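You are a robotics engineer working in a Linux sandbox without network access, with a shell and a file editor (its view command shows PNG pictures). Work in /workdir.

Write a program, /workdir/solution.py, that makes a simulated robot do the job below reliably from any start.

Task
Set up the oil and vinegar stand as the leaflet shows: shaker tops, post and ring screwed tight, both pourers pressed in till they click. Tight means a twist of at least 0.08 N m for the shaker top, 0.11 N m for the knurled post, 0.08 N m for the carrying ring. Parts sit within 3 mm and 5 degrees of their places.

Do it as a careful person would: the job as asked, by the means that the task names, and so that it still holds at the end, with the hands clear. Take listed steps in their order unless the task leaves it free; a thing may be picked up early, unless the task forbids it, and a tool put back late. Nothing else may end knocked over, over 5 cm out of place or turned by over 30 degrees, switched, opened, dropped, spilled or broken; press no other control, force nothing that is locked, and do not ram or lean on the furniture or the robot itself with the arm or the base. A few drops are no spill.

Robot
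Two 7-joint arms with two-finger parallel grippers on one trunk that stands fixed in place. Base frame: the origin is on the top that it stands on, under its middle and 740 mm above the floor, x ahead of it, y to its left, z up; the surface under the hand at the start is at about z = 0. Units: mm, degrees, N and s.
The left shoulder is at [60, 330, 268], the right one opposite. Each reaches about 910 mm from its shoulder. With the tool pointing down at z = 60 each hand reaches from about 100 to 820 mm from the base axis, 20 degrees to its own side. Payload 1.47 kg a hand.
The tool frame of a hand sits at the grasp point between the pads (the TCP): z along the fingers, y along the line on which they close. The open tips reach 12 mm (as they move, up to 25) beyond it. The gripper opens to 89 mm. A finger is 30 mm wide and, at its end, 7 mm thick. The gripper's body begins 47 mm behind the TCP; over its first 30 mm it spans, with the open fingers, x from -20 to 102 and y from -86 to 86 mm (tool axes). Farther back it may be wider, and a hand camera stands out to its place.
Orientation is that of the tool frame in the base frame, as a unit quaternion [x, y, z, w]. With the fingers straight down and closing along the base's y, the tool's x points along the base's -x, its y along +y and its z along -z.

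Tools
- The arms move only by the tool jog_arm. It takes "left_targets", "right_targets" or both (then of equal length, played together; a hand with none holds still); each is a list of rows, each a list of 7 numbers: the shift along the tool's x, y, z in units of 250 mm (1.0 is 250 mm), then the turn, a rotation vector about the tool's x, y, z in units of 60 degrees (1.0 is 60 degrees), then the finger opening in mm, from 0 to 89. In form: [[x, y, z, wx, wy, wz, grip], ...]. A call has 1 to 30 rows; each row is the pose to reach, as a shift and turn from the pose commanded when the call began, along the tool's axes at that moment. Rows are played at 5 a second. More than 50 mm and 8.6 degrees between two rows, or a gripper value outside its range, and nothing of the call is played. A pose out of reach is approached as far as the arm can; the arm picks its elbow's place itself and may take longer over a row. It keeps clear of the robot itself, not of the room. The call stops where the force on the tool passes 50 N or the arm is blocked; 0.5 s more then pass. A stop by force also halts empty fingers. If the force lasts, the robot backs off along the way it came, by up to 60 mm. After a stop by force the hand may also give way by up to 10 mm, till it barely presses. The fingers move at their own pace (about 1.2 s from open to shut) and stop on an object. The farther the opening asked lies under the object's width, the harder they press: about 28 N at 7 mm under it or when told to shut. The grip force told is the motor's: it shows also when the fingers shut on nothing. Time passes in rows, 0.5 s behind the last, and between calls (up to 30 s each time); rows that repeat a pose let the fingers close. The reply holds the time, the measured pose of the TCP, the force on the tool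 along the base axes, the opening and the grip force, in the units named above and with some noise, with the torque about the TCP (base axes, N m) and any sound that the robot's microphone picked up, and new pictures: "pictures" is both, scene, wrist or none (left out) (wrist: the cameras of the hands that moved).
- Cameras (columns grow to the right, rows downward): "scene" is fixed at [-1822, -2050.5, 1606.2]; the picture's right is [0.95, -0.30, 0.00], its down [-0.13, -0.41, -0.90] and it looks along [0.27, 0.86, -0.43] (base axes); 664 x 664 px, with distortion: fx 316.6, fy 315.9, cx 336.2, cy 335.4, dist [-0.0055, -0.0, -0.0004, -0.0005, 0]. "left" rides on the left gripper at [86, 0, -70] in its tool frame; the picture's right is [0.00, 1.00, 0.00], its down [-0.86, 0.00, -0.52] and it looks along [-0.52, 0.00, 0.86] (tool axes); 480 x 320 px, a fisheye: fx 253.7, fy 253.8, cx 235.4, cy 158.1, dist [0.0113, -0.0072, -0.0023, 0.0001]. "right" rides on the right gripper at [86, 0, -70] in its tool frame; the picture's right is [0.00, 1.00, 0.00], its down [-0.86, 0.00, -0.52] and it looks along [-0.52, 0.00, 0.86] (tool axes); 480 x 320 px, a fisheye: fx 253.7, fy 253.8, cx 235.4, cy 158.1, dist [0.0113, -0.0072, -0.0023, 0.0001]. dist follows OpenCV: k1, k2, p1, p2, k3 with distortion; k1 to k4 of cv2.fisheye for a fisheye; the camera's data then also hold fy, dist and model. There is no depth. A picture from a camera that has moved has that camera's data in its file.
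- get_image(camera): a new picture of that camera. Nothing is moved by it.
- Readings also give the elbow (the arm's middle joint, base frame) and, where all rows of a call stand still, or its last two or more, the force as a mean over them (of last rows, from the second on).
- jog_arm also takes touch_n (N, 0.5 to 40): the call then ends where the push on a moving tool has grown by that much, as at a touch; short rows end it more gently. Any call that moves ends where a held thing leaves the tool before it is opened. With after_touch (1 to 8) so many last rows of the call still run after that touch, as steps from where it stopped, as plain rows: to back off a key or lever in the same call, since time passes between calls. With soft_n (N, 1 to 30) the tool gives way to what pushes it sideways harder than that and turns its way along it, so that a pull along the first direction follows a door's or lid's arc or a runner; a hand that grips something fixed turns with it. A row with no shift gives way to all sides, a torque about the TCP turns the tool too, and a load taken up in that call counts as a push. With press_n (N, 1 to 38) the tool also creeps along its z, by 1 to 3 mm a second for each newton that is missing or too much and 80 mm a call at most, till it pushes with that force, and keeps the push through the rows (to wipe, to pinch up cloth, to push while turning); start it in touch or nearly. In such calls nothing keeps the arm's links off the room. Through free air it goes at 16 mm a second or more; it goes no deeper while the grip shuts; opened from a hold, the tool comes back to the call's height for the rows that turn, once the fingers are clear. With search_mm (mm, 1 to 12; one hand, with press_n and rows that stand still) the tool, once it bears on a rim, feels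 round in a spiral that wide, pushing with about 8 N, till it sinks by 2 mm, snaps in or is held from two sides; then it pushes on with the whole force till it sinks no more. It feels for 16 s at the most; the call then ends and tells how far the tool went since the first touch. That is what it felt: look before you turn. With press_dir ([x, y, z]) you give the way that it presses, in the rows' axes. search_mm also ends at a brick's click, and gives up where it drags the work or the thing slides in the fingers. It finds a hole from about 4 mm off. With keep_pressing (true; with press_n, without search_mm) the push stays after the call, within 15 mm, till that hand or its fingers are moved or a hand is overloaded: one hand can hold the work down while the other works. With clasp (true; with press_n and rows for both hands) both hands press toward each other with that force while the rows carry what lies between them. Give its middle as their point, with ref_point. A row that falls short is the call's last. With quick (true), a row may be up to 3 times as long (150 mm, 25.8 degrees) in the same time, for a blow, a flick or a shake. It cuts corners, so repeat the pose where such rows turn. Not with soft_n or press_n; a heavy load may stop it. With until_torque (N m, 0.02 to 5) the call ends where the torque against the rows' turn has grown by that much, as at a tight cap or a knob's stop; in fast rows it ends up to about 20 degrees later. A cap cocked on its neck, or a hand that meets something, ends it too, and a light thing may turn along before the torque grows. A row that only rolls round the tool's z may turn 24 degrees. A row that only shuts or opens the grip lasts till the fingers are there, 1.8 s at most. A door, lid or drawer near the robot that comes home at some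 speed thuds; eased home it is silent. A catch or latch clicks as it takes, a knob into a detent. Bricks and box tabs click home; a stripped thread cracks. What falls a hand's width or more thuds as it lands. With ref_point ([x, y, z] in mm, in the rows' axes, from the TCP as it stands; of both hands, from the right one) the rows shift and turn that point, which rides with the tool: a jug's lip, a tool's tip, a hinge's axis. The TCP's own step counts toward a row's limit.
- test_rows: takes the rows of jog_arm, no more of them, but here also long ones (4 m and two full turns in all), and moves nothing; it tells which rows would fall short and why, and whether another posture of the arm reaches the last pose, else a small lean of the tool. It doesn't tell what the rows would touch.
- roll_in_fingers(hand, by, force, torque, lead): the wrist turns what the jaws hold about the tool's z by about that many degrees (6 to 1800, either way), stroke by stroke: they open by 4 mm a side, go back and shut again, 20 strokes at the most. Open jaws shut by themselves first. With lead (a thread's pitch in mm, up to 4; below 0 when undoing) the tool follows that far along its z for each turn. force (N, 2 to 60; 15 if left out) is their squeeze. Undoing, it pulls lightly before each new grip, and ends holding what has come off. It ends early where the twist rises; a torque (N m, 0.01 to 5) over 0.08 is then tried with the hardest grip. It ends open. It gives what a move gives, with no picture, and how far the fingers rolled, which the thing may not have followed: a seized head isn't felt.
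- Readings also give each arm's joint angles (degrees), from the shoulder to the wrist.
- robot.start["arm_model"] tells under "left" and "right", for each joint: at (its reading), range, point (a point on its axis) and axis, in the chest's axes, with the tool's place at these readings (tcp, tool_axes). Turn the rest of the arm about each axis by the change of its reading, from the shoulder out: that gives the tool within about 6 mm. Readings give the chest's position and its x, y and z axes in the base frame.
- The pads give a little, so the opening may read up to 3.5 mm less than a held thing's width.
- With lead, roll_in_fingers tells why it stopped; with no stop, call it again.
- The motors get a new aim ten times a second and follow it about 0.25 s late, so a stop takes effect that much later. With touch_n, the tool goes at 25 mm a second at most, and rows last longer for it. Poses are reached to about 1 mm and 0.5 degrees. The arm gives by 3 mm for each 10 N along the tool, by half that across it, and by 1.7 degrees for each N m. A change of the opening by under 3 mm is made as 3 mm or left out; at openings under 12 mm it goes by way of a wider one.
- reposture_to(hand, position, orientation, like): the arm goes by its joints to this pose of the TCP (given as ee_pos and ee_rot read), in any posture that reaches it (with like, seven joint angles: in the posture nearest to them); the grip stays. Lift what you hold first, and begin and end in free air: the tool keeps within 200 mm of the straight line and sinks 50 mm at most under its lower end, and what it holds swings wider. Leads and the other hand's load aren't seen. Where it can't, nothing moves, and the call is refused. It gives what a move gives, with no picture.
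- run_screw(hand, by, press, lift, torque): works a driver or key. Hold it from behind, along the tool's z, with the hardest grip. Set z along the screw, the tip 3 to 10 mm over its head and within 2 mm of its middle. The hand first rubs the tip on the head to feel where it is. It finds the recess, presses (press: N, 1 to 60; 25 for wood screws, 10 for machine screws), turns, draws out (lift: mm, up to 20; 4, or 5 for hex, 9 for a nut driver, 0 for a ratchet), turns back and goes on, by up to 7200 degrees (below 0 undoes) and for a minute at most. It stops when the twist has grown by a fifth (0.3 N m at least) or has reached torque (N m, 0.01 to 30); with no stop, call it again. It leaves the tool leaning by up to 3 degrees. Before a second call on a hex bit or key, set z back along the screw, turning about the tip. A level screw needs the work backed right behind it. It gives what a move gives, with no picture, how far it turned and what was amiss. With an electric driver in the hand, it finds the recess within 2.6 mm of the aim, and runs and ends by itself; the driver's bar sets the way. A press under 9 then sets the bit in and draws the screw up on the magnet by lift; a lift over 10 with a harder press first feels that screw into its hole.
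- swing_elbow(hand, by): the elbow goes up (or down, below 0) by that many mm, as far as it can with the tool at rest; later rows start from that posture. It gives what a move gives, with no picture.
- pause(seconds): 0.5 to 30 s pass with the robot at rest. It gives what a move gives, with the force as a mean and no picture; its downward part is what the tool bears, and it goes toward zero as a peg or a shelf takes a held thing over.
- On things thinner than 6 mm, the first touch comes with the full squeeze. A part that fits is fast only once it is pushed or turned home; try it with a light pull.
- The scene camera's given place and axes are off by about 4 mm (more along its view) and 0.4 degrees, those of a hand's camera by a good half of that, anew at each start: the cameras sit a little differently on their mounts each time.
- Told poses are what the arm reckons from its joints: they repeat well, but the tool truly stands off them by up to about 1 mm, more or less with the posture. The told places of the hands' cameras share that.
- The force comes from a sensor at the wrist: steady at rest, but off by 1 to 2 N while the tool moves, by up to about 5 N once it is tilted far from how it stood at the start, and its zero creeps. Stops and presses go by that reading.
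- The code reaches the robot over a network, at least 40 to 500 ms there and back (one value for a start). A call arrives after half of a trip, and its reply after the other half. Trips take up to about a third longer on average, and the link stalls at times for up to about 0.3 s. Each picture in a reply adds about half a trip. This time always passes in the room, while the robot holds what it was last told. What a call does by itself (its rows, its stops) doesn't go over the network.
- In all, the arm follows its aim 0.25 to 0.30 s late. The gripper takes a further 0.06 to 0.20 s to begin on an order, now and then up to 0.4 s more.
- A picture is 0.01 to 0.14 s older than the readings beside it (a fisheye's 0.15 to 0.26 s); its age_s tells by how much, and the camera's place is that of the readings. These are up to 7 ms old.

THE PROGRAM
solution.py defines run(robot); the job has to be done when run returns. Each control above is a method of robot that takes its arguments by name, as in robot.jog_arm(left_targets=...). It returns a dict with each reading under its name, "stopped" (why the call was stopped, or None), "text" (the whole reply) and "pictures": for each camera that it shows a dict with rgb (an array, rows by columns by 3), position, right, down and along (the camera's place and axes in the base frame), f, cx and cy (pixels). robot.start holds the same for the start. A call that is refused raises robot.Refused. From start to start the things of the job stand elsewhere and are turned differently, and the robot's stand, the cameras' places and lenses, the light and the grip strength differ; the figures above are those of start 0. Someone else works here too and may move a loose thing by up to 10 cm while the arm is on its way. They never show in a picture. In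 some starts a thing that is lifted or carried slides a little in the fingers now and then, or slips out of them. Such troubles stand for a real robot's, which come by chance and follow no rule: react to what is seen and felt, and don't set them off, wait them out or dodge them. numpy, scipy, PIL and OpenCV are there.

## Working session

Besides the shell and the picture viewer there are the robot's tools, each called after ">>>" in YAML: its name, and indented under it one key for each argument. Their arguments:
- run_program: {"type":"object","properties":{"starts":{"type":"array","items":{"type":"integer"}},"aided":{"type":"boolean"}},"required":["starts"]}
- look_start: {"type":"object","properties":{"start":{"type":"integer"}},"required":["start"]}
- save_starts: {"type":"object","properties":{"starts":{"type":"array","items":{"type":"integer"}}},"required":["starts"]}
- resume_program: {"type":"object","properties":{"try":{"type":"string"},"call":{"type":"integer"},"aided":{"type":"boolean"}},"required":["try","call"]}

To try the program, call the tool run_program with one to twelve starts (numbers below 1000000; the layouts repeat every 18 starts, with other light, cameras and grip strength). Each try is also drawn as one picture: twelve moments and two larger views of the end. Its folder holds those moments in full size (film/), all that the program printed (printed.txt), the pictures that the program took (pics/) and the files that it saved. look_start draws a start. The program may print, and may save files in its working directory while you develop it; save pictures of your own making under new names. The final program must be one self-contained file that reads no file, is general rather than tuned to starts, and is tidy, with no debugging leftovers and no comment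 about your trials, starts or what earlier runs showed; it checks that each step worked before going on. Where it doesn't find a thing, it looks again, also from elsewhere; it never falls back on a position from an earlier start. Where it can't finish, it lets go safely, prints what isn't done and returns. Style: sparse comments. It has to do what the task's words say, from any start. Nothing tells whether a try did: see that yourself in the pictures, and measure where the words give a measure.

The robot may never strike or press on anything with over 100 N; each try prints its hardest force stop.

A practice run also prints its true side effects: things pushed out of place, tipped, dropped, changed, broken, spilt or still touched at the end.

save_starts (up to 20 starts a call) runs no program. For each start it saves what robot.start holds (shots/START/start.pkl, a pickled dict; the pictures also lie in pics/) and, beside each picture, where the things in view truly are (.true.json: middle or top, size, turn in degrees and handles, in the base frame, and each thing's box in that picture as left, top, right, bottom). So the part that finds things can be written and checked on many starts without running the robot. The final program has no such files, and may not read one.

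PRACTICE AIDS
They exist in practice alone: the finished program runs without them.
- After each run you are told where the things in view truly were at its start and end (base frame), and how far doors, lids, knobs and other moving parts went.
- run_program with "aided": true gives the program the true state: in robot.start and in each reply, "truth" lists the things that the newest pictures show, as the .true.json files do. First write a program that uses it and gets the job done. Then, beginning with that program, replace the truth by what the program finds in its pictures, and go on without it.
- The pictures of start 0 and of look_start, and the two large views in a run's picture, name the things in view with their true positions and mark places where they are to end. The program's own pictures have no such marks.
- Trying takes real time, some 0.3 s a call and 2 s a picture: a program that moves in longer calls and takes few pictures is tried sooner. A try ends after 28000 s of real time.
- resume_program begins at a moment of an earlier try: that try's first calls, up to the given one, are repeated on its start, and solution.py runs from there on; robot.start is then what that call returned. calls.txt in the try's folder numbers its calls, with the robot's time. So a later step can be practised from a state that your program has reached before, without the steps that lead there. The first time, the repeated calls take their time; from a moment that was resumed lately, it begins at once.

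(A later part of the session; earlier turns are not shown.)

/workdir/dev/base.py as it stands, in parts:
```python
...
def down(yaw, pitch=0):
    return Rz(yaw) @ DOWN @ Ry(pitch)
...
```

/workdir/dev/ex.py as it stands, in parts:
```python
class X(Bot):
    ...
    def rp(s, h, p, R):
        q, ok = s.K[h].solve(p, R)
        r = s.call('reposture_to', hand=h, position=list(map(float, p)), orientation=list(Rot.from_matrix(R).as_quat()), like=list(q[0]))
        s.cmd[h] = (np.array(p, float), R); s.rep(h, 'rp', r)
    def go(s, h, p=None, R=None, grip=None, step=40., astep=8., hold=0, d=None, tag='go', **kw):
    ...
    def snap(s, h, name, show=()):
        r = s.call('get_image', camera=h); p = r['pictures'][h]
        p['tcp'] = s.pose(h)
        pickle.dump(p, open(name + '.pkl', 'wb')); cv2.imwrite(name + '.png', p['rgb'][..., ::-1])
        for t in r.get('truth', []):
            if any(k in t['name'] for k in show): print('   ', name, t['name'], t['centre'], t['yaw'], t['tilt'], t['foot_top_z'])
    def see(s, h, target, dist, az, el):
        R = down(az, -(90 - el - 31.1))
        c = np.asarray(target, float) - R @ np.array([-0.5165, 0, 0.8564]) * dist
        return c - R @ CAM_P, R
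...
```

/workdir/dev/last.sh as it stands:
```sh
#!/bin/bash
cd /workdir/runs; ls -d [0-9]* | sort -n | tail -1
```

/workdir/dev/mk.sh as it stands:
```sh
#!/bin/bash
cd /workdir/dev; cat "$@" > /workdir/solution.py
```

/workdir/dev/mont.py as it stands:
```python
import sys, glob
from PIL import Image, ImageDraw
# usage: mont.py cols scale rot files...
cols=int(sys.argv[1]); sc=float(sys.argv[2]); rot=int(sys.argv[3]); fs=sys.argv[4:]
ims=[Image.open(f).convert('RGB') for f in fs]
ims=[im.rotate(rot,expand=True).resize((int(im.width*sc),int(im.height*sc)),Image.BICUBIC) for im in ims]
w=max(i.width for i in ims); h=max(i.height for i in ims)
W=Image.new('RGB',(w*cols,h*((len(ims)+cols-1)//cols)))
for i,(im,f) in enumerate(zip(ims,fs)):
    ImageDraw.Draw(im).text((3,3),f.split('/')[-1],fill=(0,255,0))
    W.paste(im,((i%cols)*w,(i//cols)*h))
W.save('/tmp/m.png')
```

View /tmp/m2.png

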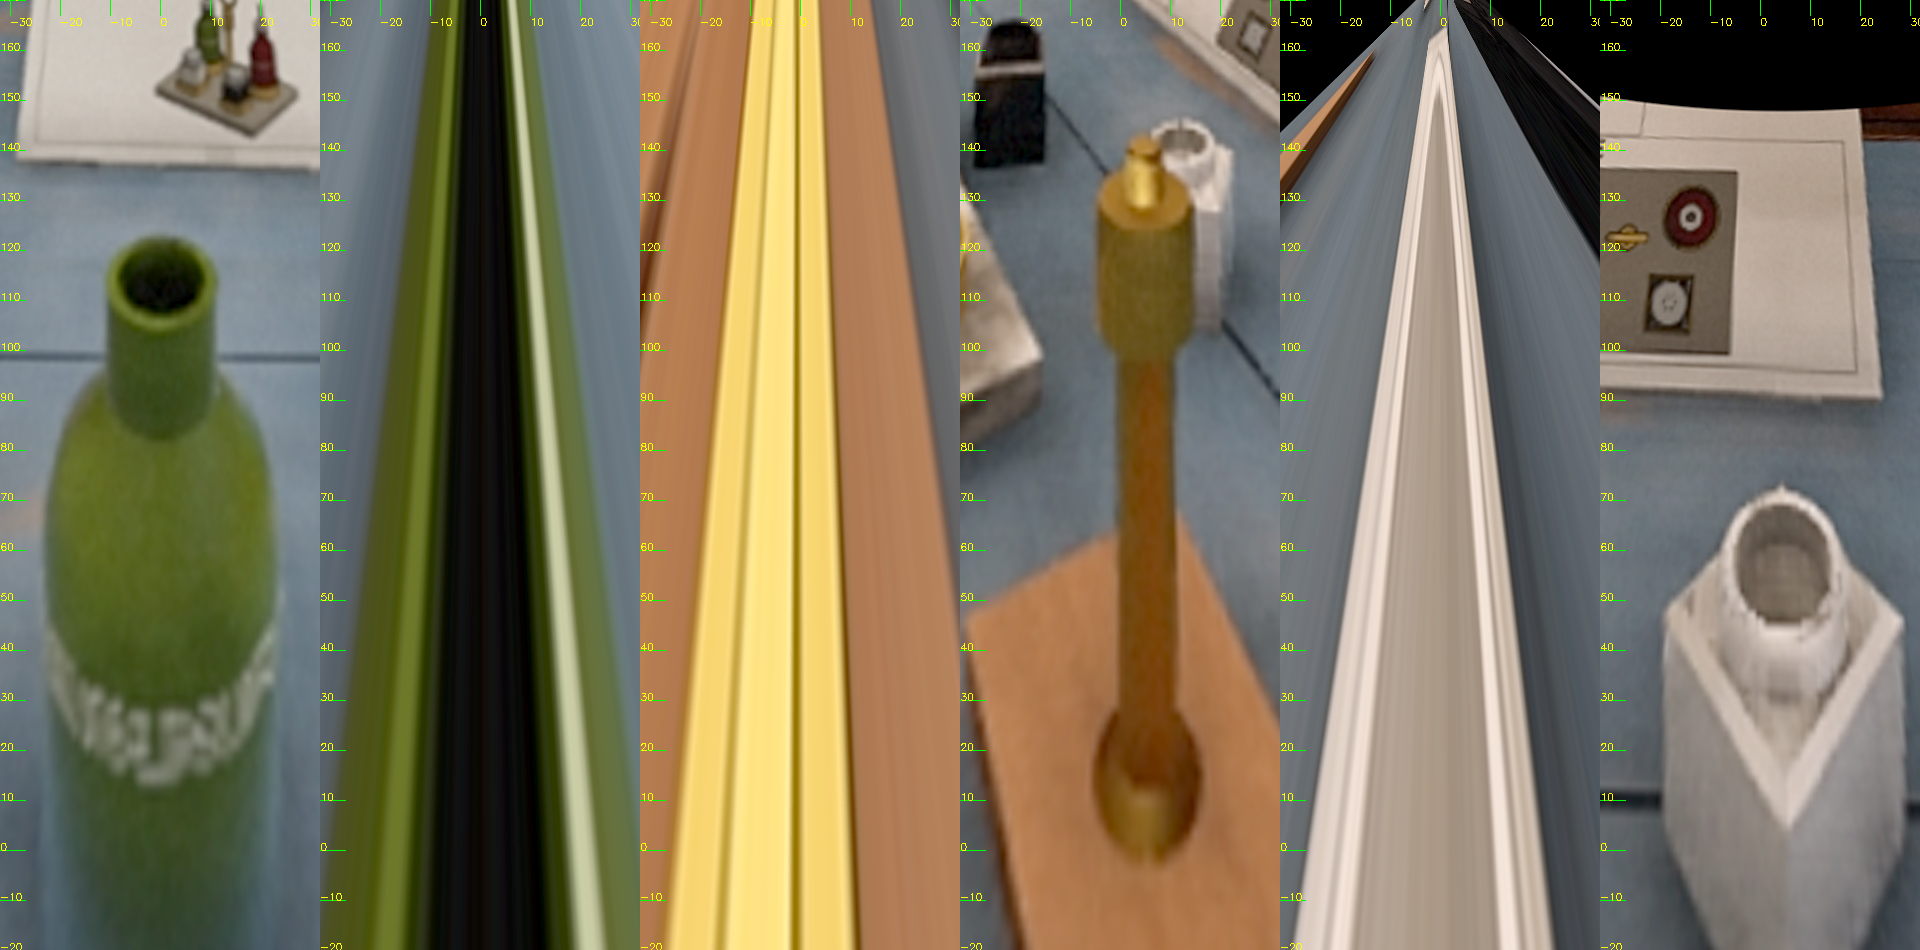

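View /tmp/m.png

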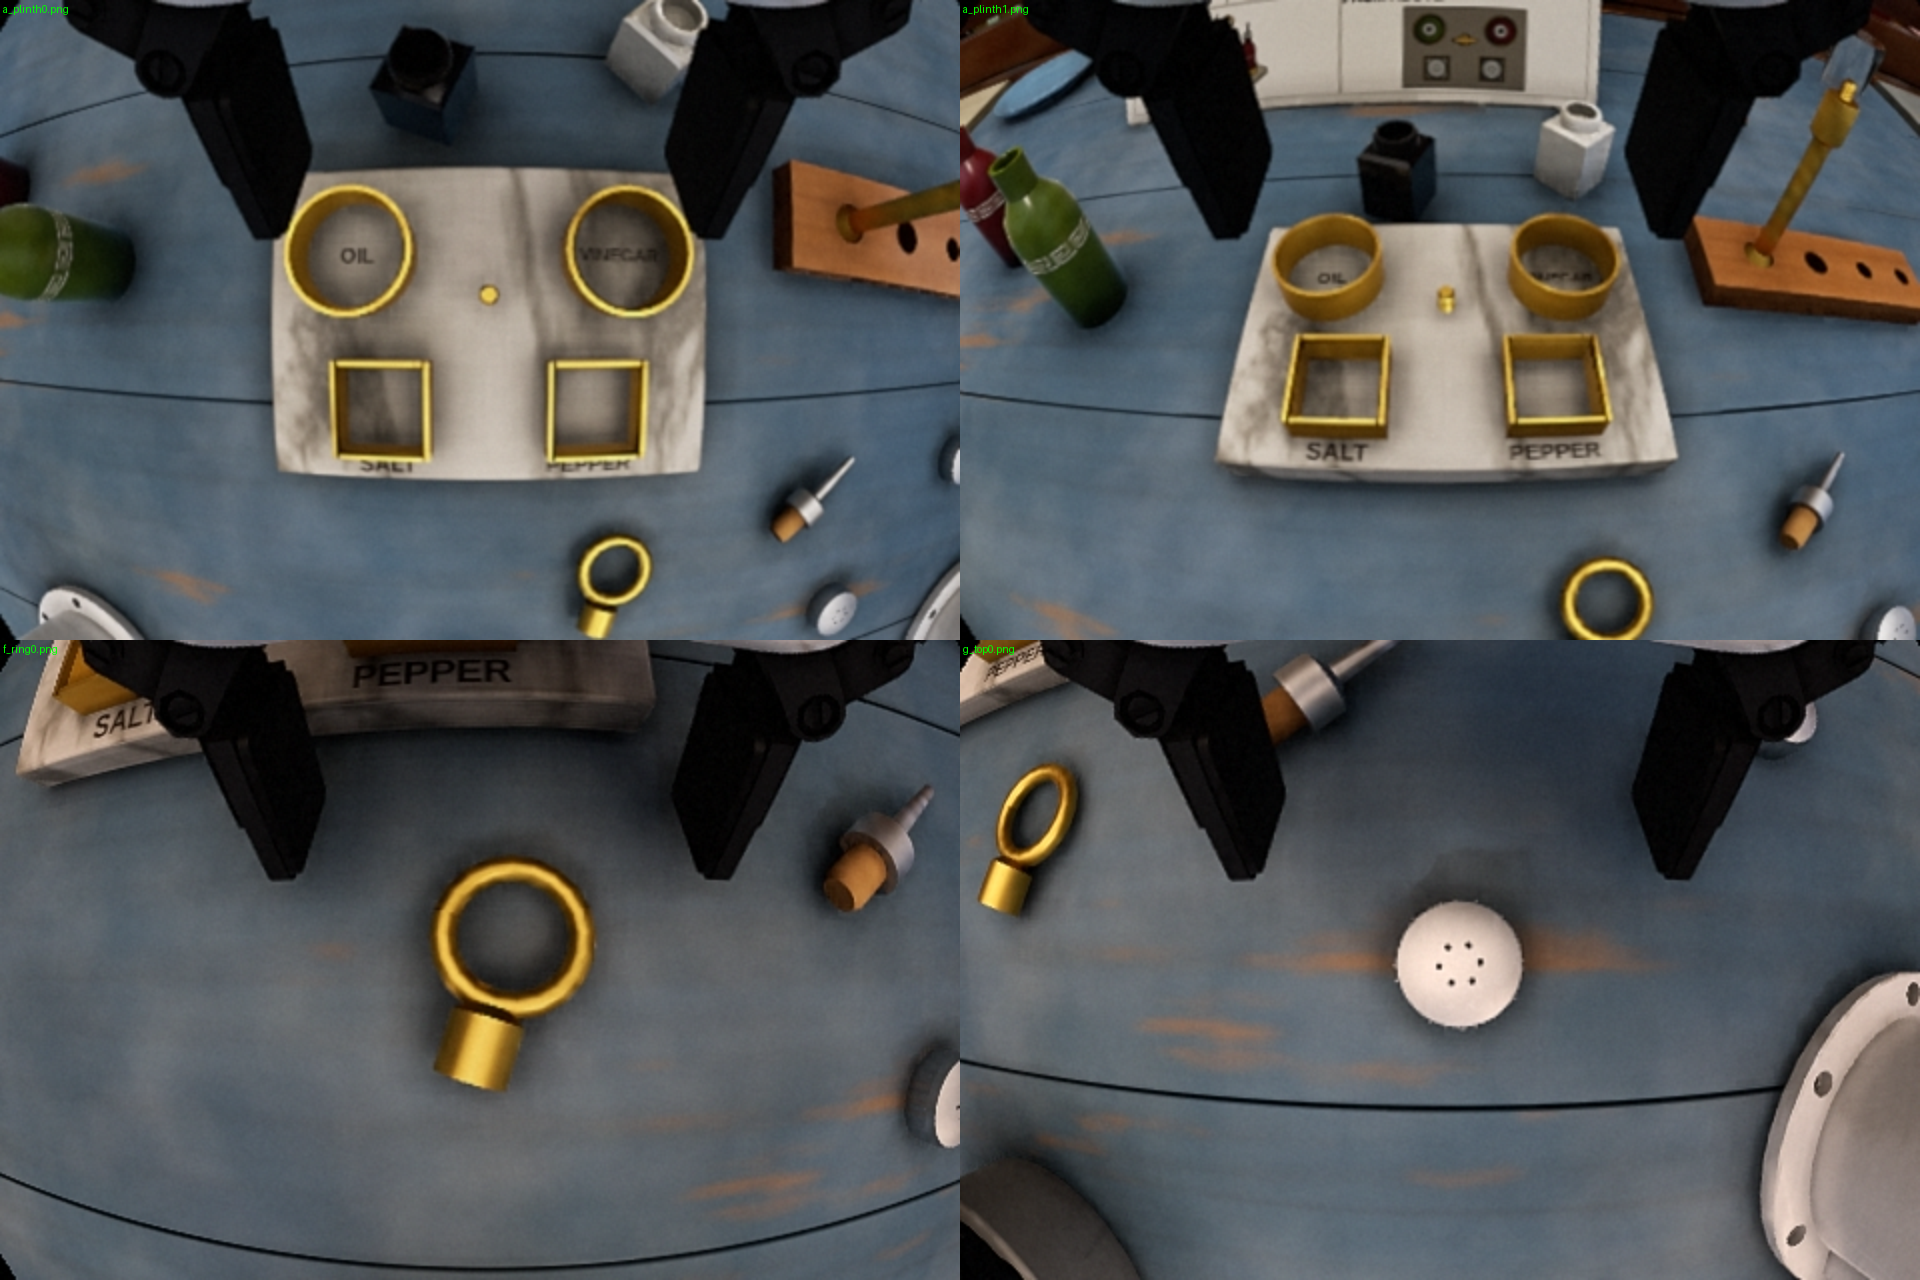

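```bash
mkdir -p /workdir/src; cd /workdir/src; cat > a_geom.py <<'EOF'
"""Sets up the oil and vinegar stand: finds the parts with the hand cameras, then fits them in the leaflet's order."""
import cv2
import numpy as np
from scipy.sparse.csgraph import dijkstra
from scipy.spatial.transform import Rotation

HANDS = ('left', 'right')
OPEN = 89.0
RNG = np.random.default_rng(0)


class Trouble(Exception):
    """A step did not go as planned."""


# ---------------------------------------------------------------- poses (4 x 4, mm and degrees)

def unit(v):
    return v / (np.linalg.norm(v, axis=-1, keepdims=True) + 1e-12)


def frame(position=(0, 0, 0), turn=(0, 0, 0)):
    position, turn = np.broadcast_arrays(np.asarray(position, float), np.asarray(turn, float))
    T = np.tile(np.eye(4), turn.shape[:-1] + (1, 1))
    T[..., :3, :3] = Rotation.from_rotvec(np.radians(turn).reshape(-1, 3)).as_matrix().reshape(turn.shape + (3,))
    T[..., :3, 3] = position
    return T


def at(x=0, y=0, z=0):
    return frame(np.stack(np.broadcast_arrays(x, y, z), -1))


def rot_y(angle):
    return frame(turn=np.multiply.outer(angle, [0, 1, 0]))


def rot_z(angle):
    return frame(turn=np.multiply.outer(angle, [0, 0, 1]))


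def turn_of(T):
    return Rotation.from_matrix(T[..., :3, :3]).as_rotvec(degrees=True)


def inv(T):
    return np.linalg.inv(T)


def apply(T, points):
    return points @ np.swapaxes(T[..., :3, :3], -1, -2) + T[..., None, :3, 3]


def length(v):
    return np.linalg.norm(v, axis=-1)


def angle_between(a, b):
    return np.degrees(np.arccos(np.clip(np.sum(unit(a) * unit(b), -1), -1, 1)))


def pointing_down(yaw, pitch=0):
    """A positive pitch raises the camera's side of the hand."""
    return rot_z(yaw) @ rot_y(180 + np.asarray(pitch))


def between(A, B, step, angle):
    """Poses on the straight way from A to B, without A."""
    D = inv(A) @ B
    shift, turn = D[:3, 3], turn_of(D)
    n = int(max(length(shift) / step, length(turn) / angle)) + 1
    share = np.arange(1, n + 1)[:, None] / n
    return A @ frame(share * shift, share * turn)


EOF
cat > b_shapes.py <<'EOF'
# ---------------------------------------------------------------- shapes

def slab(x0, x1, y0, y1, z0, z1):
    """A solid is a rounded prism: middle x, y, z, half sizes, corner radius."""
    return [(x0 + x1) / 2, (y0 + y1) / 2, (z0 + z1) / 2, abs(x1 - x0) / 2, abs(y1 - y0) / 2, (z1 - z0) / 2, 0]


def drum(r, z0, z1, x=0, y=0):
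    return [x, y, (z0 + z1) / 2, 0, 0, (z1 - z0) / 2, r]


def distance_to(solids, points):
    d = np.abs(points[..., None, :] - solids[:, :3]) - solids[:, 3:6]
    dx, dy, dz = d[..., 0], d[..., 1], d[..., 2]
    across = np.hypot(np.maximum(dx, 0), np.maximum(dy, 0)) + np.minimum(np.maximum(dx, dy), 0) - solids[:, 6]
    return (np.hypot(np.maximum(across, 0), np.maximum(dz, 0)) + np.minimum(np.maximum(across, dz), 0)).min(-1)


class Thing:
    def __init__(self, name, solids, pose=None):
        self.name, self.solids, self.pose = name, np.array(solids, float), pose
        half = self.solids[:, 3:6] + self.solids[:, 6:] * [1, 1, 0]
        self.low, self.high = (self.solids[:, :3] - half).min(0), (self.solids[:, :3] + half).max(0)

    def distance(self, points, far=120):
        local = apply(inv(self.pose), points.reshape(-1, 3))
        near = ((local > self.low - far) & (local < self.high + far)).all(1)
        d = np.full(len(local), 1e3)
        d[near] = distance_to(self.solids, local[near])
        return d.reshape(points.shape[:-1])

    def balls(self):
        out = []
        for x, y, z, a, b, c, r in self.solids:
            r += max(a, b)
            out += [[x, y, z + dz, r] for dz in np.linspace(-1, 1, int(c / r) * 2 + 1) * max(c - r, 0)]
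        return np.array(out)


def tip_reach(opening):
    """How far the finger tips lie beyond the TCP."""
    return np.sqrt(55 ** 2 - (opening / 2 - 9) ** 2) - 30


def hand_balls(opening):
    tip, y = tip_reach(opening), opening / 2
    finger = [[x, y + 3.5, tip - 3.5, 3.5] for x in (-12, 0, 12)]
    finger += [[x, y + 6.5, tip - dz, 7] for x in (-9, 9) for dz in (18, 32, 46)]
    finger += [[0, y + 12, tip - 58, 15], [0, y + 31, tip - 73, 16], [0, 30, -68, 24], [0, 22, -110, 32]]
    body = [[0, 0, -68, 24], [-38, 0, -101, 24], [88, 0, -80, 24], [58, 0, -110, 18], [0, 0, -155, 48],
            [0, 0, -205, 42], [0, 0, -250, 45]]
    return np.vstack([finger, np.multiply(finger, [1, -1, 1, 1]), body])


EOF
cat > c_arm.py <<'EOF'
# ---------------------------------------------------------------- arms

class Arm:
    """One arm's kinematics, with the third joint kept at zero (elbow up), and its jog commands."""

    def __init__(self, robot, side, readings):
        self.robot, self.side, self.readings = robot, side, readings
        model = readings['arm_model'][side]
        chest = at(*readings['chest position'])
        chest[:3, :3] = np.transpose(readings['chest axes'])
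        self.zero = np.array(model['at'])
        self.limits = np.array(model['range']) + [4, -4]
        self.limits[5, 0] = 12
        self.limits[6] += [10, -10]
        self.points = apply(chest, np.array(model['point']))
        self.axes = unit(np.array(model['axis']) @ chest[:3, :3].T)
        self.cross = np.cross(np.eye(3), self.axes[:, None])
        tool = at(*model['tcp'])
        tool[:3, :3] = np.transpose(model['tool_axes'])
        self.tool = chest @ tool
        self.base = self.points[0] * [1, 1, 0]
        self.aim, self.grip = self.pose, min(self.width, OPEN)
        self.load = self.in_hand = None

    def read(self, name):
        return np.array(self.readings[f'{self.side}_{name}'], float)

    @property
    def pose(self):
        return frame(self.read('ee_pos'), Rotation.from_quat(self.read('ee_rot')).as_rotvec(degrees=True))

    @property
    def joints(self):
        return self.read('joint angles')

    @property
    def width(self):
        return float(self.read('width'))

    def forward(self, q):
        """Tool poses, joint points and joint axes for rows of joint angles."""
        a = np.radians(q - self.zero)[:, :, None, None]
        turns = np.eye(3) + np.sin(a) * self.cross + (1 - np.cos(a)) * (self.cross @ self.cross)
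        T = np.tile(np.eye(4), (len(q), 1, 1))
        points, axes = np.empty((2, len(q), 7, 3))
        R, t = T[:, :3, :3], T[:, :3, 3]
        for i in range(7):
            points[:, i], axes[:, i] = R @ self.points[i] + t, R @ self.axes[i]
            R[:] = R @ turns[:, i]
            t[:] = points[:, i] - R @ self.points[i]
        return T @ self.tool, points, axes

    def facing(self, points):
        d = points - self.base
        return np.degrees(np.arctan2(d[..., 1], d[..., 0])) * np.sign(self.axes[0, 2])

    def solve(self, poses, seed=None):
        """Joint angles for the poses, and which of the poses are within reach."""
        poses = poses.reshape(-1, 4, 4)
        q = np.zeros((len(poses), 7)) + ([0, 0, 0, 105, 0, 75, 0] if seed is None else seed)
        q[:, 2] = 0
        if seed is None:
            q[:, 0] = self.facing(poses[:, :3, 3] - 250 * poses[:, :3, 2])
            T, _, axes = self.forward(q)
            D = inv(T) @ poses
            roll = np.degrees(np.arctan2(D[:, 1, 0] - D[:, 0, 1], D[:, 0, 0] + D[:, 1, 1]))
            q[:, 6] = roll * np.sign(np.sum(axes[:, 6] * T[:, :3, 2], 1))
        left = np.arange(len(q))
        for _ in range(25):
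            if not len(left):
                break
            T, points, axes = self.forward(q[left])
            miss = np.hstack([(poses[left, :3, 3] - T[:, :3, 3]) / 300, np.radians(turn_of(poses[left] @ inv(T)))])
            J = np.concatenate([np.cross(axes, T[:, None, :3, 3] - points) / 300, axes], 2)
            J[:, 2] = 0
            step = (J @ np.linalg.solve(J.transpose(0, 2, 1) @ J + 2e-3 * np.eye(6), miss[..., None]))[..., 0]
            q[left] += np.degrees(step / np.maximum(1, 2 * np.abs(step).max(1, keepdims=True)))
            left = left[np.abs(miss).max(1) > 5e-4]
        q = (q + 180) % 360 - 180
        ok = self.allows(q)
        ok[left] = False
        return q, ok

    def allows(self, q):
        return ((q > self.limits[:, 0]) & (q < self.limits[:, 1])).all(-1) & (q[..., 3] > 24)

    def links(self, q):
        """Tool poses, and balls round the upper arm and the forearm."""
        T, points, axes = self.forward(q)
        shoulder, elbow, wrist = points[:, 1], points[:, 3], points[:, 5]
        bend = wrist + axes[:, 4] * np.sum((elbow - wrist) * axes[:, 4], 1, keepdims=True)
        centres = [wrist + (bend - wrist) * k for k in (0, .2, .4, .6, .8, 1)]
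        centres += [elbow, points[:, 2], (points[:, 2] + shoulder) / 2, (wrist + T[:, :3, 3] - 247 * T[:, :3, 2]) / 2]
        return T, np.stack(centres, 1), np.array([55, 48, 48, 50, 50, 50, 68, 62, 68, 52.])

    def balls(self, q, opening, load=None):
        T, centres, radii = self.links(q)
        hand = hand_balls(opening) if load is None else np.vstack([hand_balls(opening), load])
        return np.hstack([centres, apply(T, hand[:, :3])]), np.r_[radii, hand[:, 3]]

    def load_balls(self):
        if self.load is None:
            return None
        balls = self.load.balls()
        return np.c_[apply(self.in_hand, balls[:, :3]), balls[:, 3]]

    def call(self, tool, **options):
        try:
            reply = getattr(self.robot, tool)(**options)
        except self.robot.Refused as refusal:
            raise Trouble(f'{tool} was refused: {refusal}')
        self.readings.update(reply)
        return reply

    def jog(self, poses, hold=0, **options):
        """Plays the poses as rows. Returns the reply; only a stop that the options ask for is no trouble."""
        D = inv(self.aim) @ poses
        rows = np.c_[D[:, :3, 3] / 250, turn_of(D) / 60, np.full(len(D), self.grip)].tolist()
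        reply = self.call('jog_arm', pictures='none', **{f'{self.side}_targets': rows + rows[-1:] * hold}, **options)
        short = any('out of reach' in key for key in reply)
        self.aim = self.pose if reply['stopped'] or short or 'press_n' in options else poses[-1]
        if reply['stopped'] and not ('asked' in reply['stopped'] or 'press_n' in options) or short:
            raise Trouble(reply['stopped'] or 'out of reach')
        return reply

    def follow(self, poses, hold=0, **options):
        for start in range(0, len(poses), 26):
            reply = self.jog(poses[start:start + 26], hold if start + 26 >= len(poses) else 0, **options)
            if reply['stopped']:
                break
        return reply

    def straight(self, pose, step=25, hold=0, **options):
        return self.follow(between(self.aim, pose, step, 5), hold, **options)

    def set_grip(self, opening):
        self.grip = float(np.clip(opening, 0, OPEN))
        return self.jog(self.aim[None])

    def repose(self, q):
        pose = self.forward(q[None])[0][0]
        reply = self.call('reposture_to', hand=self.side, position=pose[:3, 3].tolist(), like=q.tolist(),
                          orientation=Rotation.from_matrix(pose[:3, :3]).as_quat().tolist())
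        self.aim = self.pose if reply['stopped'] else pose
        if reply['stopped']:
            raise Trouble(reply['stopped'])


EOF
cat > /tmp/t.py <<'EOF'
import pickle,time
exec(open('/workdir/src/a_geom.py').read()+open('/workdir/src/b_shapes.py').read()+open('/workdir/src/c_arm.py').read())
np.set_printoptions(precision=1,suppress=True,linewidth=200)
st=pickle.load(open('/workdir/shots/3/start.pkl','rb'))
a=Arm(None,'right',dict(st))
print(a.forward(a.joints[None])[0][0]-a.pose)
T=at(320,-13,153)@pointing_down(np.arange(0,360,15),90)
t=time.time(); q,ok=a.solve(T); print(time.time()-t); print(np.c_[np.arange(0,360,15),q,ok])
T=at(RNG.uniform(0,700,3000),RNG.uniform(-500,300,3000),30)@pointing_down(RNG.uniform(0,360,3000),0)
t=time.time(); q,ok=a.solve(T); print(time.time()-t,ok.mean(), np.hypot(*(T[ok,:2,3]-a.base[:2]).T).max(),np.hypot(*(T[ok,:2,3]-a.base[:2]).T).min())
print(a.links(np.array([[0,0,0,90,0,90,0.]]))[1], tip_reach(np.array([89,45,0])))
print(a.forward(np.array([[0,0,0,90,0,90,0.]]))[1])
print([k for k in st if not k.startswith(('left','right'))])
EOF
python /tmp/t.py; grep -h "stopped" /workdir/runs/*/printed.txt | grep -o "stopped.*" | cut -c1-130 | sed 's/row [0-9]*//; s/(left\|(right//' | cut -c1-100 | sort | uniq -c
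```

```text
[[-0.  -0.  -0.   0. ]
 [-0.   0.  -0.  -0.3]
 [ 0.  -0.  -0.  -0.2]
 [ 0.   0.   0.   0. ]]
0.006349325180053711
[[   0.    29.    55.8    0.    75.8   39.8  130.8 -151.4    1. ]
 [  15.    34.5   64.6    0.    59.    32.5  141.7 -153.4    1. ]
 [  30.    40.5   75.3    0.    38.7   24.4  154.  -157.8    1. ]
 [  45.    47.7   79.3    0.    30.1    7.4  160.2 -173.     0. ]
 [  60.    56.    86.3    0.    17.6  -15.8  165.3  164.7    0. ]
 [  75.    62.4   72.3    0.    44.5  -26.5  150.6  156.5    1. ]
 [  90.    68.3   62.4    0.    63.3  -34.4  138.9  152.7    1. ]
 [ 105.    73.6   53.8    0.    79.7  -41.6  128.3  151.2    1. ]
 [ 120.    78.4   45.7    0.    95.   -49.   118.3  151.4    1. ]
 [ 135.    82.6   37.9    0.   109.5  -57.1  109.2  153.1    1. ]
 [ 150.    85.7   30.3    0.   123.3  -66.7  101.1  155.9    1. ]
 [ 165.    87.6   23.     0.   136.4  -78.2   94.4  159.8    1. ]
 [ 180.    87.4   15.9    0.   148.6  -92.5   89.3  164.5    0. ]
 [ 195.    84.     9.3    0.   159.6 -110.7   86.   169.6    0. ]
 [ 210.    75.     3.6    0.   168.6 -134.7   84.5  174.4    0. ]
 [ 225.    56.4   50.1    0.   158.1   12.8 -117.6    6.     0. ]
 [ 240.    38.1    0.5    0.   173.1  158.    84.1 -177.6    0. ]
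 [ 255.    23.4    4.8    0.   166.6  128.1   84.7 -173.3    0. ]
 [ 270.    16.1   10.9    0.   157.   105.7   86.7 -168.3    0. ]
 [ 285.    13.6   17.6    0.   145.6   88.6   90.4 -163.3    0. ]
 [ 300.    14.    24.8    0.   133.2   75.1   95.9 -158.7    1. ]
 [ 315.    16.3   32.1    0.   120.    64.1  103.  -155.1    1. ]
 [ 330.    19.7   39.8    0.   106.    55.   111.4 -152.5    1. ]
 [ 345.    24.1   47.6    0.    91.3   47.1  120.7 -151.2    1. ]]
0.13607263565063477 0.6626666666666666 724.4516604115963 230.36209376606456
[[[ 454.9 -330.4  638.7]
  [ 386.4 -330.4  638.7]
  [ 317.9 -330.3  638.7]
  [ 249.4 -330.3  638.7]
  [ 180.9 -330.3  638.7]
  [ 112.4 -330.2  638.7]
  [ 112.4 -330.2  561.2]
  [  59.9 -330.2  561.3]
  [  59.9 -330.2  414.7]
  [ 492.8 -330.5  638.9]]] [12.  23.3 24.3]
[[[  59.9 -330.2  268.2]
  [  59.9 -330.2  268.2]
  [  59.9 -330.2  561.3]
  [ 112.4 -330.2  561.2]
  [ 454.9 -330.4  638.7]
  [ 454.9 -330.4  638.7]
  [ 530.8 -330.5  541.8]]]
['stopped', 'text', 'clock', 'chest position', 'chest axes', 'pictures', 'arm_model']
      1 stopped  hand): the held thing left the tool; the commanded pose is now the measured one {'heard': '
      4 stopped in   hand): the force on the tool changed by as much as was asked; the commanded pose now   
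      2 stopped in   hand): the force on the tool changed by as much as was asked; the commanded pose now l 
      3 stopped in   hand): the force on the tool changed by as much as was asked; the commanded pose now li
      1 stopped in   hand): the held thing left the tool; the commanded pose is now the measured one  q [ 50
      1 stopped in   hand): the torque grew by the amount asked; the commanded pose is now the measured on  
      1 stopped in   hand): the torque grew by the amount asked; the commanded pose is now the measured one
      1 stopped in   hand): the torque grew by the amount asked; the commanded pose is now the measured one 
      1 stopped', 'text', 'taken', 'truth', 'pictures']) taken
      1 stopped': None, 'text': 'left hand would fall short: , 2 (row 1: the arm is stretched; short by 341.
      2 stopped: the twist at the wrist rose to the torque asked for
```

```bash
cd /workdir; cat > dev/e1.py <<'EOF'
def run(robot):
    b = X(robot)
    for h in ('left', 'right'): b.go(h, d=[0, 0, 80])
    def view(h, name, target, dist, az, el):
        p, R = b.see(h, target, dist, az, el)
        q, ok = b.K[h].solve(p, R)
        if not ok[0]: print('skip', name); return
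        try:
            b.rp(h, p + [0, 0, max(0, 330 - p[2])], R); b.go(h, p, hold=2, grip=89); b.snap(h, name)
            b.go(h, p + [0, 0, max(0, 330 - p[2])])
        except robot.Refused as e: print(name, e)
    b.rp('left', [150, 600, 400], down(270))
    view('right', 'mast1', [0, 0, 100], 380, 180, 35)
    view('right', 'mast2', [0, 0, 100], 380, 90, 35)
    view('right', 'post', [358, -142, 85], 230, 90, 25)
    view('right', 'post2', [358, -142, 85], 230, 150, 25)
    view('right', 'salt', [440, -34, 30], 260, 135, 32)
    view('right', 'top', [212, -271, 9], 200, 170, 30)
    view('right', 'pour', [542, -191, 11], 130, -12, 80)
    view('right', 'pour2', [542, -191, 11], 130, 168, 80)
    view('right', 'ring', [172, -12, 7], 140, 163, 80)
    b.rp('right', [150, -600, 400], down(90))
    view('left', 'vin', [395, 381, 70], 210, -100, 22)
    view('left', 'oil', [339, 270, 70], 210, -170, 25)
    for i, (az, el) in enumerate(((0, 45), (-90, 45), (180, 45), (-45, 80), (135, 80))): view('left', 'pl%d' % i, [305, 50, 20], 260, az, el)
EOF
dev/mk.sh base.py kin.py ex.py e1.py
```

```text
(no output)
```

>>> run_program:
  starts: [3]
  aided: true

```text
start 3: the program ran to its end; ended at 111 s after 64 calls; force stops 0; side effects: none; picture: runs/017_start3/film.png
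truly, at the start (base frame, mm): salt shaker middle [440.0, -34.0, 29.0], turned 135.0 degrees; pepper shaker middle [413.0, 78.0, 29.0], turned 157.0 degrees; oil bottle middle [339.0, 270.0, 58.0], turned 158.0 degrees; vinegar bottle middle [395.0, 381.0, 58.0], turned -55.0 degrees; shaker top middle [126.0, -165.0, 9.0], turned -25.0 degrees; shaker top middle [212.0, -271.0, 9.0], turned -120.0 degrees; knurled post middle [358.0, -142.0, 75.0], turned -94.0 degrees; carrying ring middle [172.0, -12.0, 7.0], turned 73.0 degrees; pourer middle [542.0, -191.0, 11.0], turned -102.0 degrees; pourer middle [210.0, -130.0, 11.0], turned 128.0 degrees; fittings block middle [353.0, -202.0, 10.0], turned -94.0 degrees; marble plinth middle [305.0, 50.0, 20.0], turned -90.0 degrees; leaflet middle [636.0, 133.0, 133.0], turned -92.0 degrees
truly, at the end (base frame, mm): salt shaker middle [440.0, -34.0, 29.0], turned 135.0 degrees; pepper shaker middle [413.0, 78.0, 29.0], turned 157.0 degrees; oil bottle middle [339.0, 270.0, 58.0], turned 158.0 degrees; vinegar bottle middle [395.0, 381.0, 58.0], turned -55.0 degrees; shaker top middle [126.0, -165.0, 9.0], turned -25.0 degrees; shaker top middle [212.0, -271.0, 9.0], turned -120.0 degrees; knurled post middle [358.0, -142.0, 75.0], turned -94.0 degrees; carrying ring middle [172.0, -12.0, 7.0], turned 73.0 degrees; pourer middle [542.0, -191.0, 11.0], turned -102.0 degrees; pourer middle [210.0, -130.0, 11.0], turned 128.0 degrees; marble plinth middle [305.0, 50.0, 20.0], turned -90.0 degrees; fittings block middle [353.0, -202.0, 10.0], turned -94.0 degrees; leaflet middle [636.0, 133.0, 133.0], turned -92.0 degrees
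  q [-38   9   2 123  25  78  32] t 77.7
44 go [408.9, 463.6, 330.0] z [-0.1  -0.59 -0.8 ] yaw -99.8 w 88.8 0.0 F [-0.1, -0.2, 0.4] T [0.05, -0.02, 0.01]   q [-38  -1   0 104  25 105  43] t 79.3
45 rp [418.0, 283.4, 330.0] z [-0.55 -0.09 -0.83] yaw -170.3 w 88.8 0.0 F [0.2, 0.0, 0.3] T [0.0, 0.0, -0.01]   q [  2   5   0  94   7 114  13] t 80.8
46 go [417.5, 283.5, 148.6] z [-0.55 -0.1  -0.83] yaw -170.0 w 88.8 0.1 F [0.0, 0.4, 0.2] T [-0.04, -0.01, 0.03]   q [  2  12   1 116   7  85  10] t 82.8
48 go [417.3, 284.0, 330.0] z [-0.55 -0.1  -0.83] yaw -169.9 w 88.8 0.0 F [0.2, 0.3, -0.2] T [-0.04, 0.04, 0.01]   q [  2   5   1  94   7 114  13] t 84.5
49 rp [221.2, 50.7, 329.4] z [ 0.24 -0.   -0.97] yaw -0.2 w 88.8 0.1 F [0.2, 0.5, 0.6] T [-0.04, 0.06, -0.01]   q [  68  -36    1  134  -13   77 -109] t 87.6
50 go [221.0, 50.1, 156.9] z [ 0.24  0.   -0.97] yaw -0.0 w 88.8 0.0 F [-0.3, -0.2, 0.1] T [0.03, -0.03, 0.01]   q [  66  -28    1  157  -17   46 -102] t 89.6
52 go [221.2, 50.7, 329.8] z [ 0.24 -0.   -0.97] yaw -0.1 w 88.8 0.1 F [-0.3, 0.0, 0.2] T [0.01, -0.03, 0.01]   q [  68  -36    1  134  -13   77 -109] t 91.3
53 rp [304.6, 133.2, 330.2] z [ 0.   -0.23 -0.97] yaw -90.0 w 88.8 0.1 F [-0.2, -0.1, 0.3] T [0.03, -0.03, 0.0]   q [ 30 -39   0 136  12  76 118] t 96.5
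54 go [304.9, 133.7, 156.8] z [-0.   -0.24 -0.97] yaw -90.1 w 88.8 0.1 F [-0.1, -0.1, 0.2] T [0.02, -0.01, 0.0]   q [ 32 -32   1 161  18  45 110] t 98.4
56 go [304.6, 134.3, 329.9] z [ 0.   -0.24 -0.97] yaw -90.0 w 88.8 0.0 F [-0.1, 0.0, 0.3] T [0.02, -0.01, 0.0]   q [ 29 -39   0 137  13  76 117] t 100.1
57 rp [387.9, 49.8, 330.5] z [-0.24  0.   -0.97] yaw 179.8 w 88.8 0.1 F [-0.2, 0.1, 0.4] T [-0.01, -0.03, 0.0]   q [35  0  1 98  8 93 35] t 102.5
58 go [388.7, 50.2, 156.4] z [-0.24 -0.   -0.97] yaw -180.0 w 88.8 0.0 F [-0.2, 0.1, 0.2] T [-0.01, -0.04, 0.01]   q [ 35   6   2 120   9  65  32] t 104.4
60 go [388.2, 50.6, 330.0] z [-0.24 -0.   -0.97] yaw -180.0 w 88.8 0.1 F [0.1, 0.5, -0.3] T [-0.05, 0.04, 0.02]   q [34  0  2 99  8 92 35] t 106.1
skip pl3
61 rp [298.1, 57.7, 329.7] z [ 0.26 -0.26 -0.93] yaw 134.8 w 88.8 0.1 F [-0.1, 0.1, 0.3] T [0.01, 0.01, 0.0]   q [ 48 -40   1 142  -1  57   4] t 107.7
62 go [297.2, 57.4, 179.6] z [ 0.26 -0.26 -0.93] yaw 134.8 w 88.8 0.1 F [-0.2, -0.1, 0.5] T [0.04, 0.0, 0.01]   q [ 47 -32   2 162  -1  28   5] t 109.5
64 go [297.6, 57.7, 329.4] z [ 0.26 -0.26 -0.93] yaw 134.9 w 88.8 0.0 F [0.1, 0.1, 0.2] T [0.01, 0.02, -0.01]   q [ 48 -40   1 142  -1  57   4] t 110.9
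```

```bash
cd /workdir; d=runs/$(dev/last.sh); grep -i "skip\|stopped\|reach" $d/printed.txt | cut -c1-200; python dev/mont.py 4 1 180 $(ls $d/*.png | grep -v film)
```

```text
skip pl3
```

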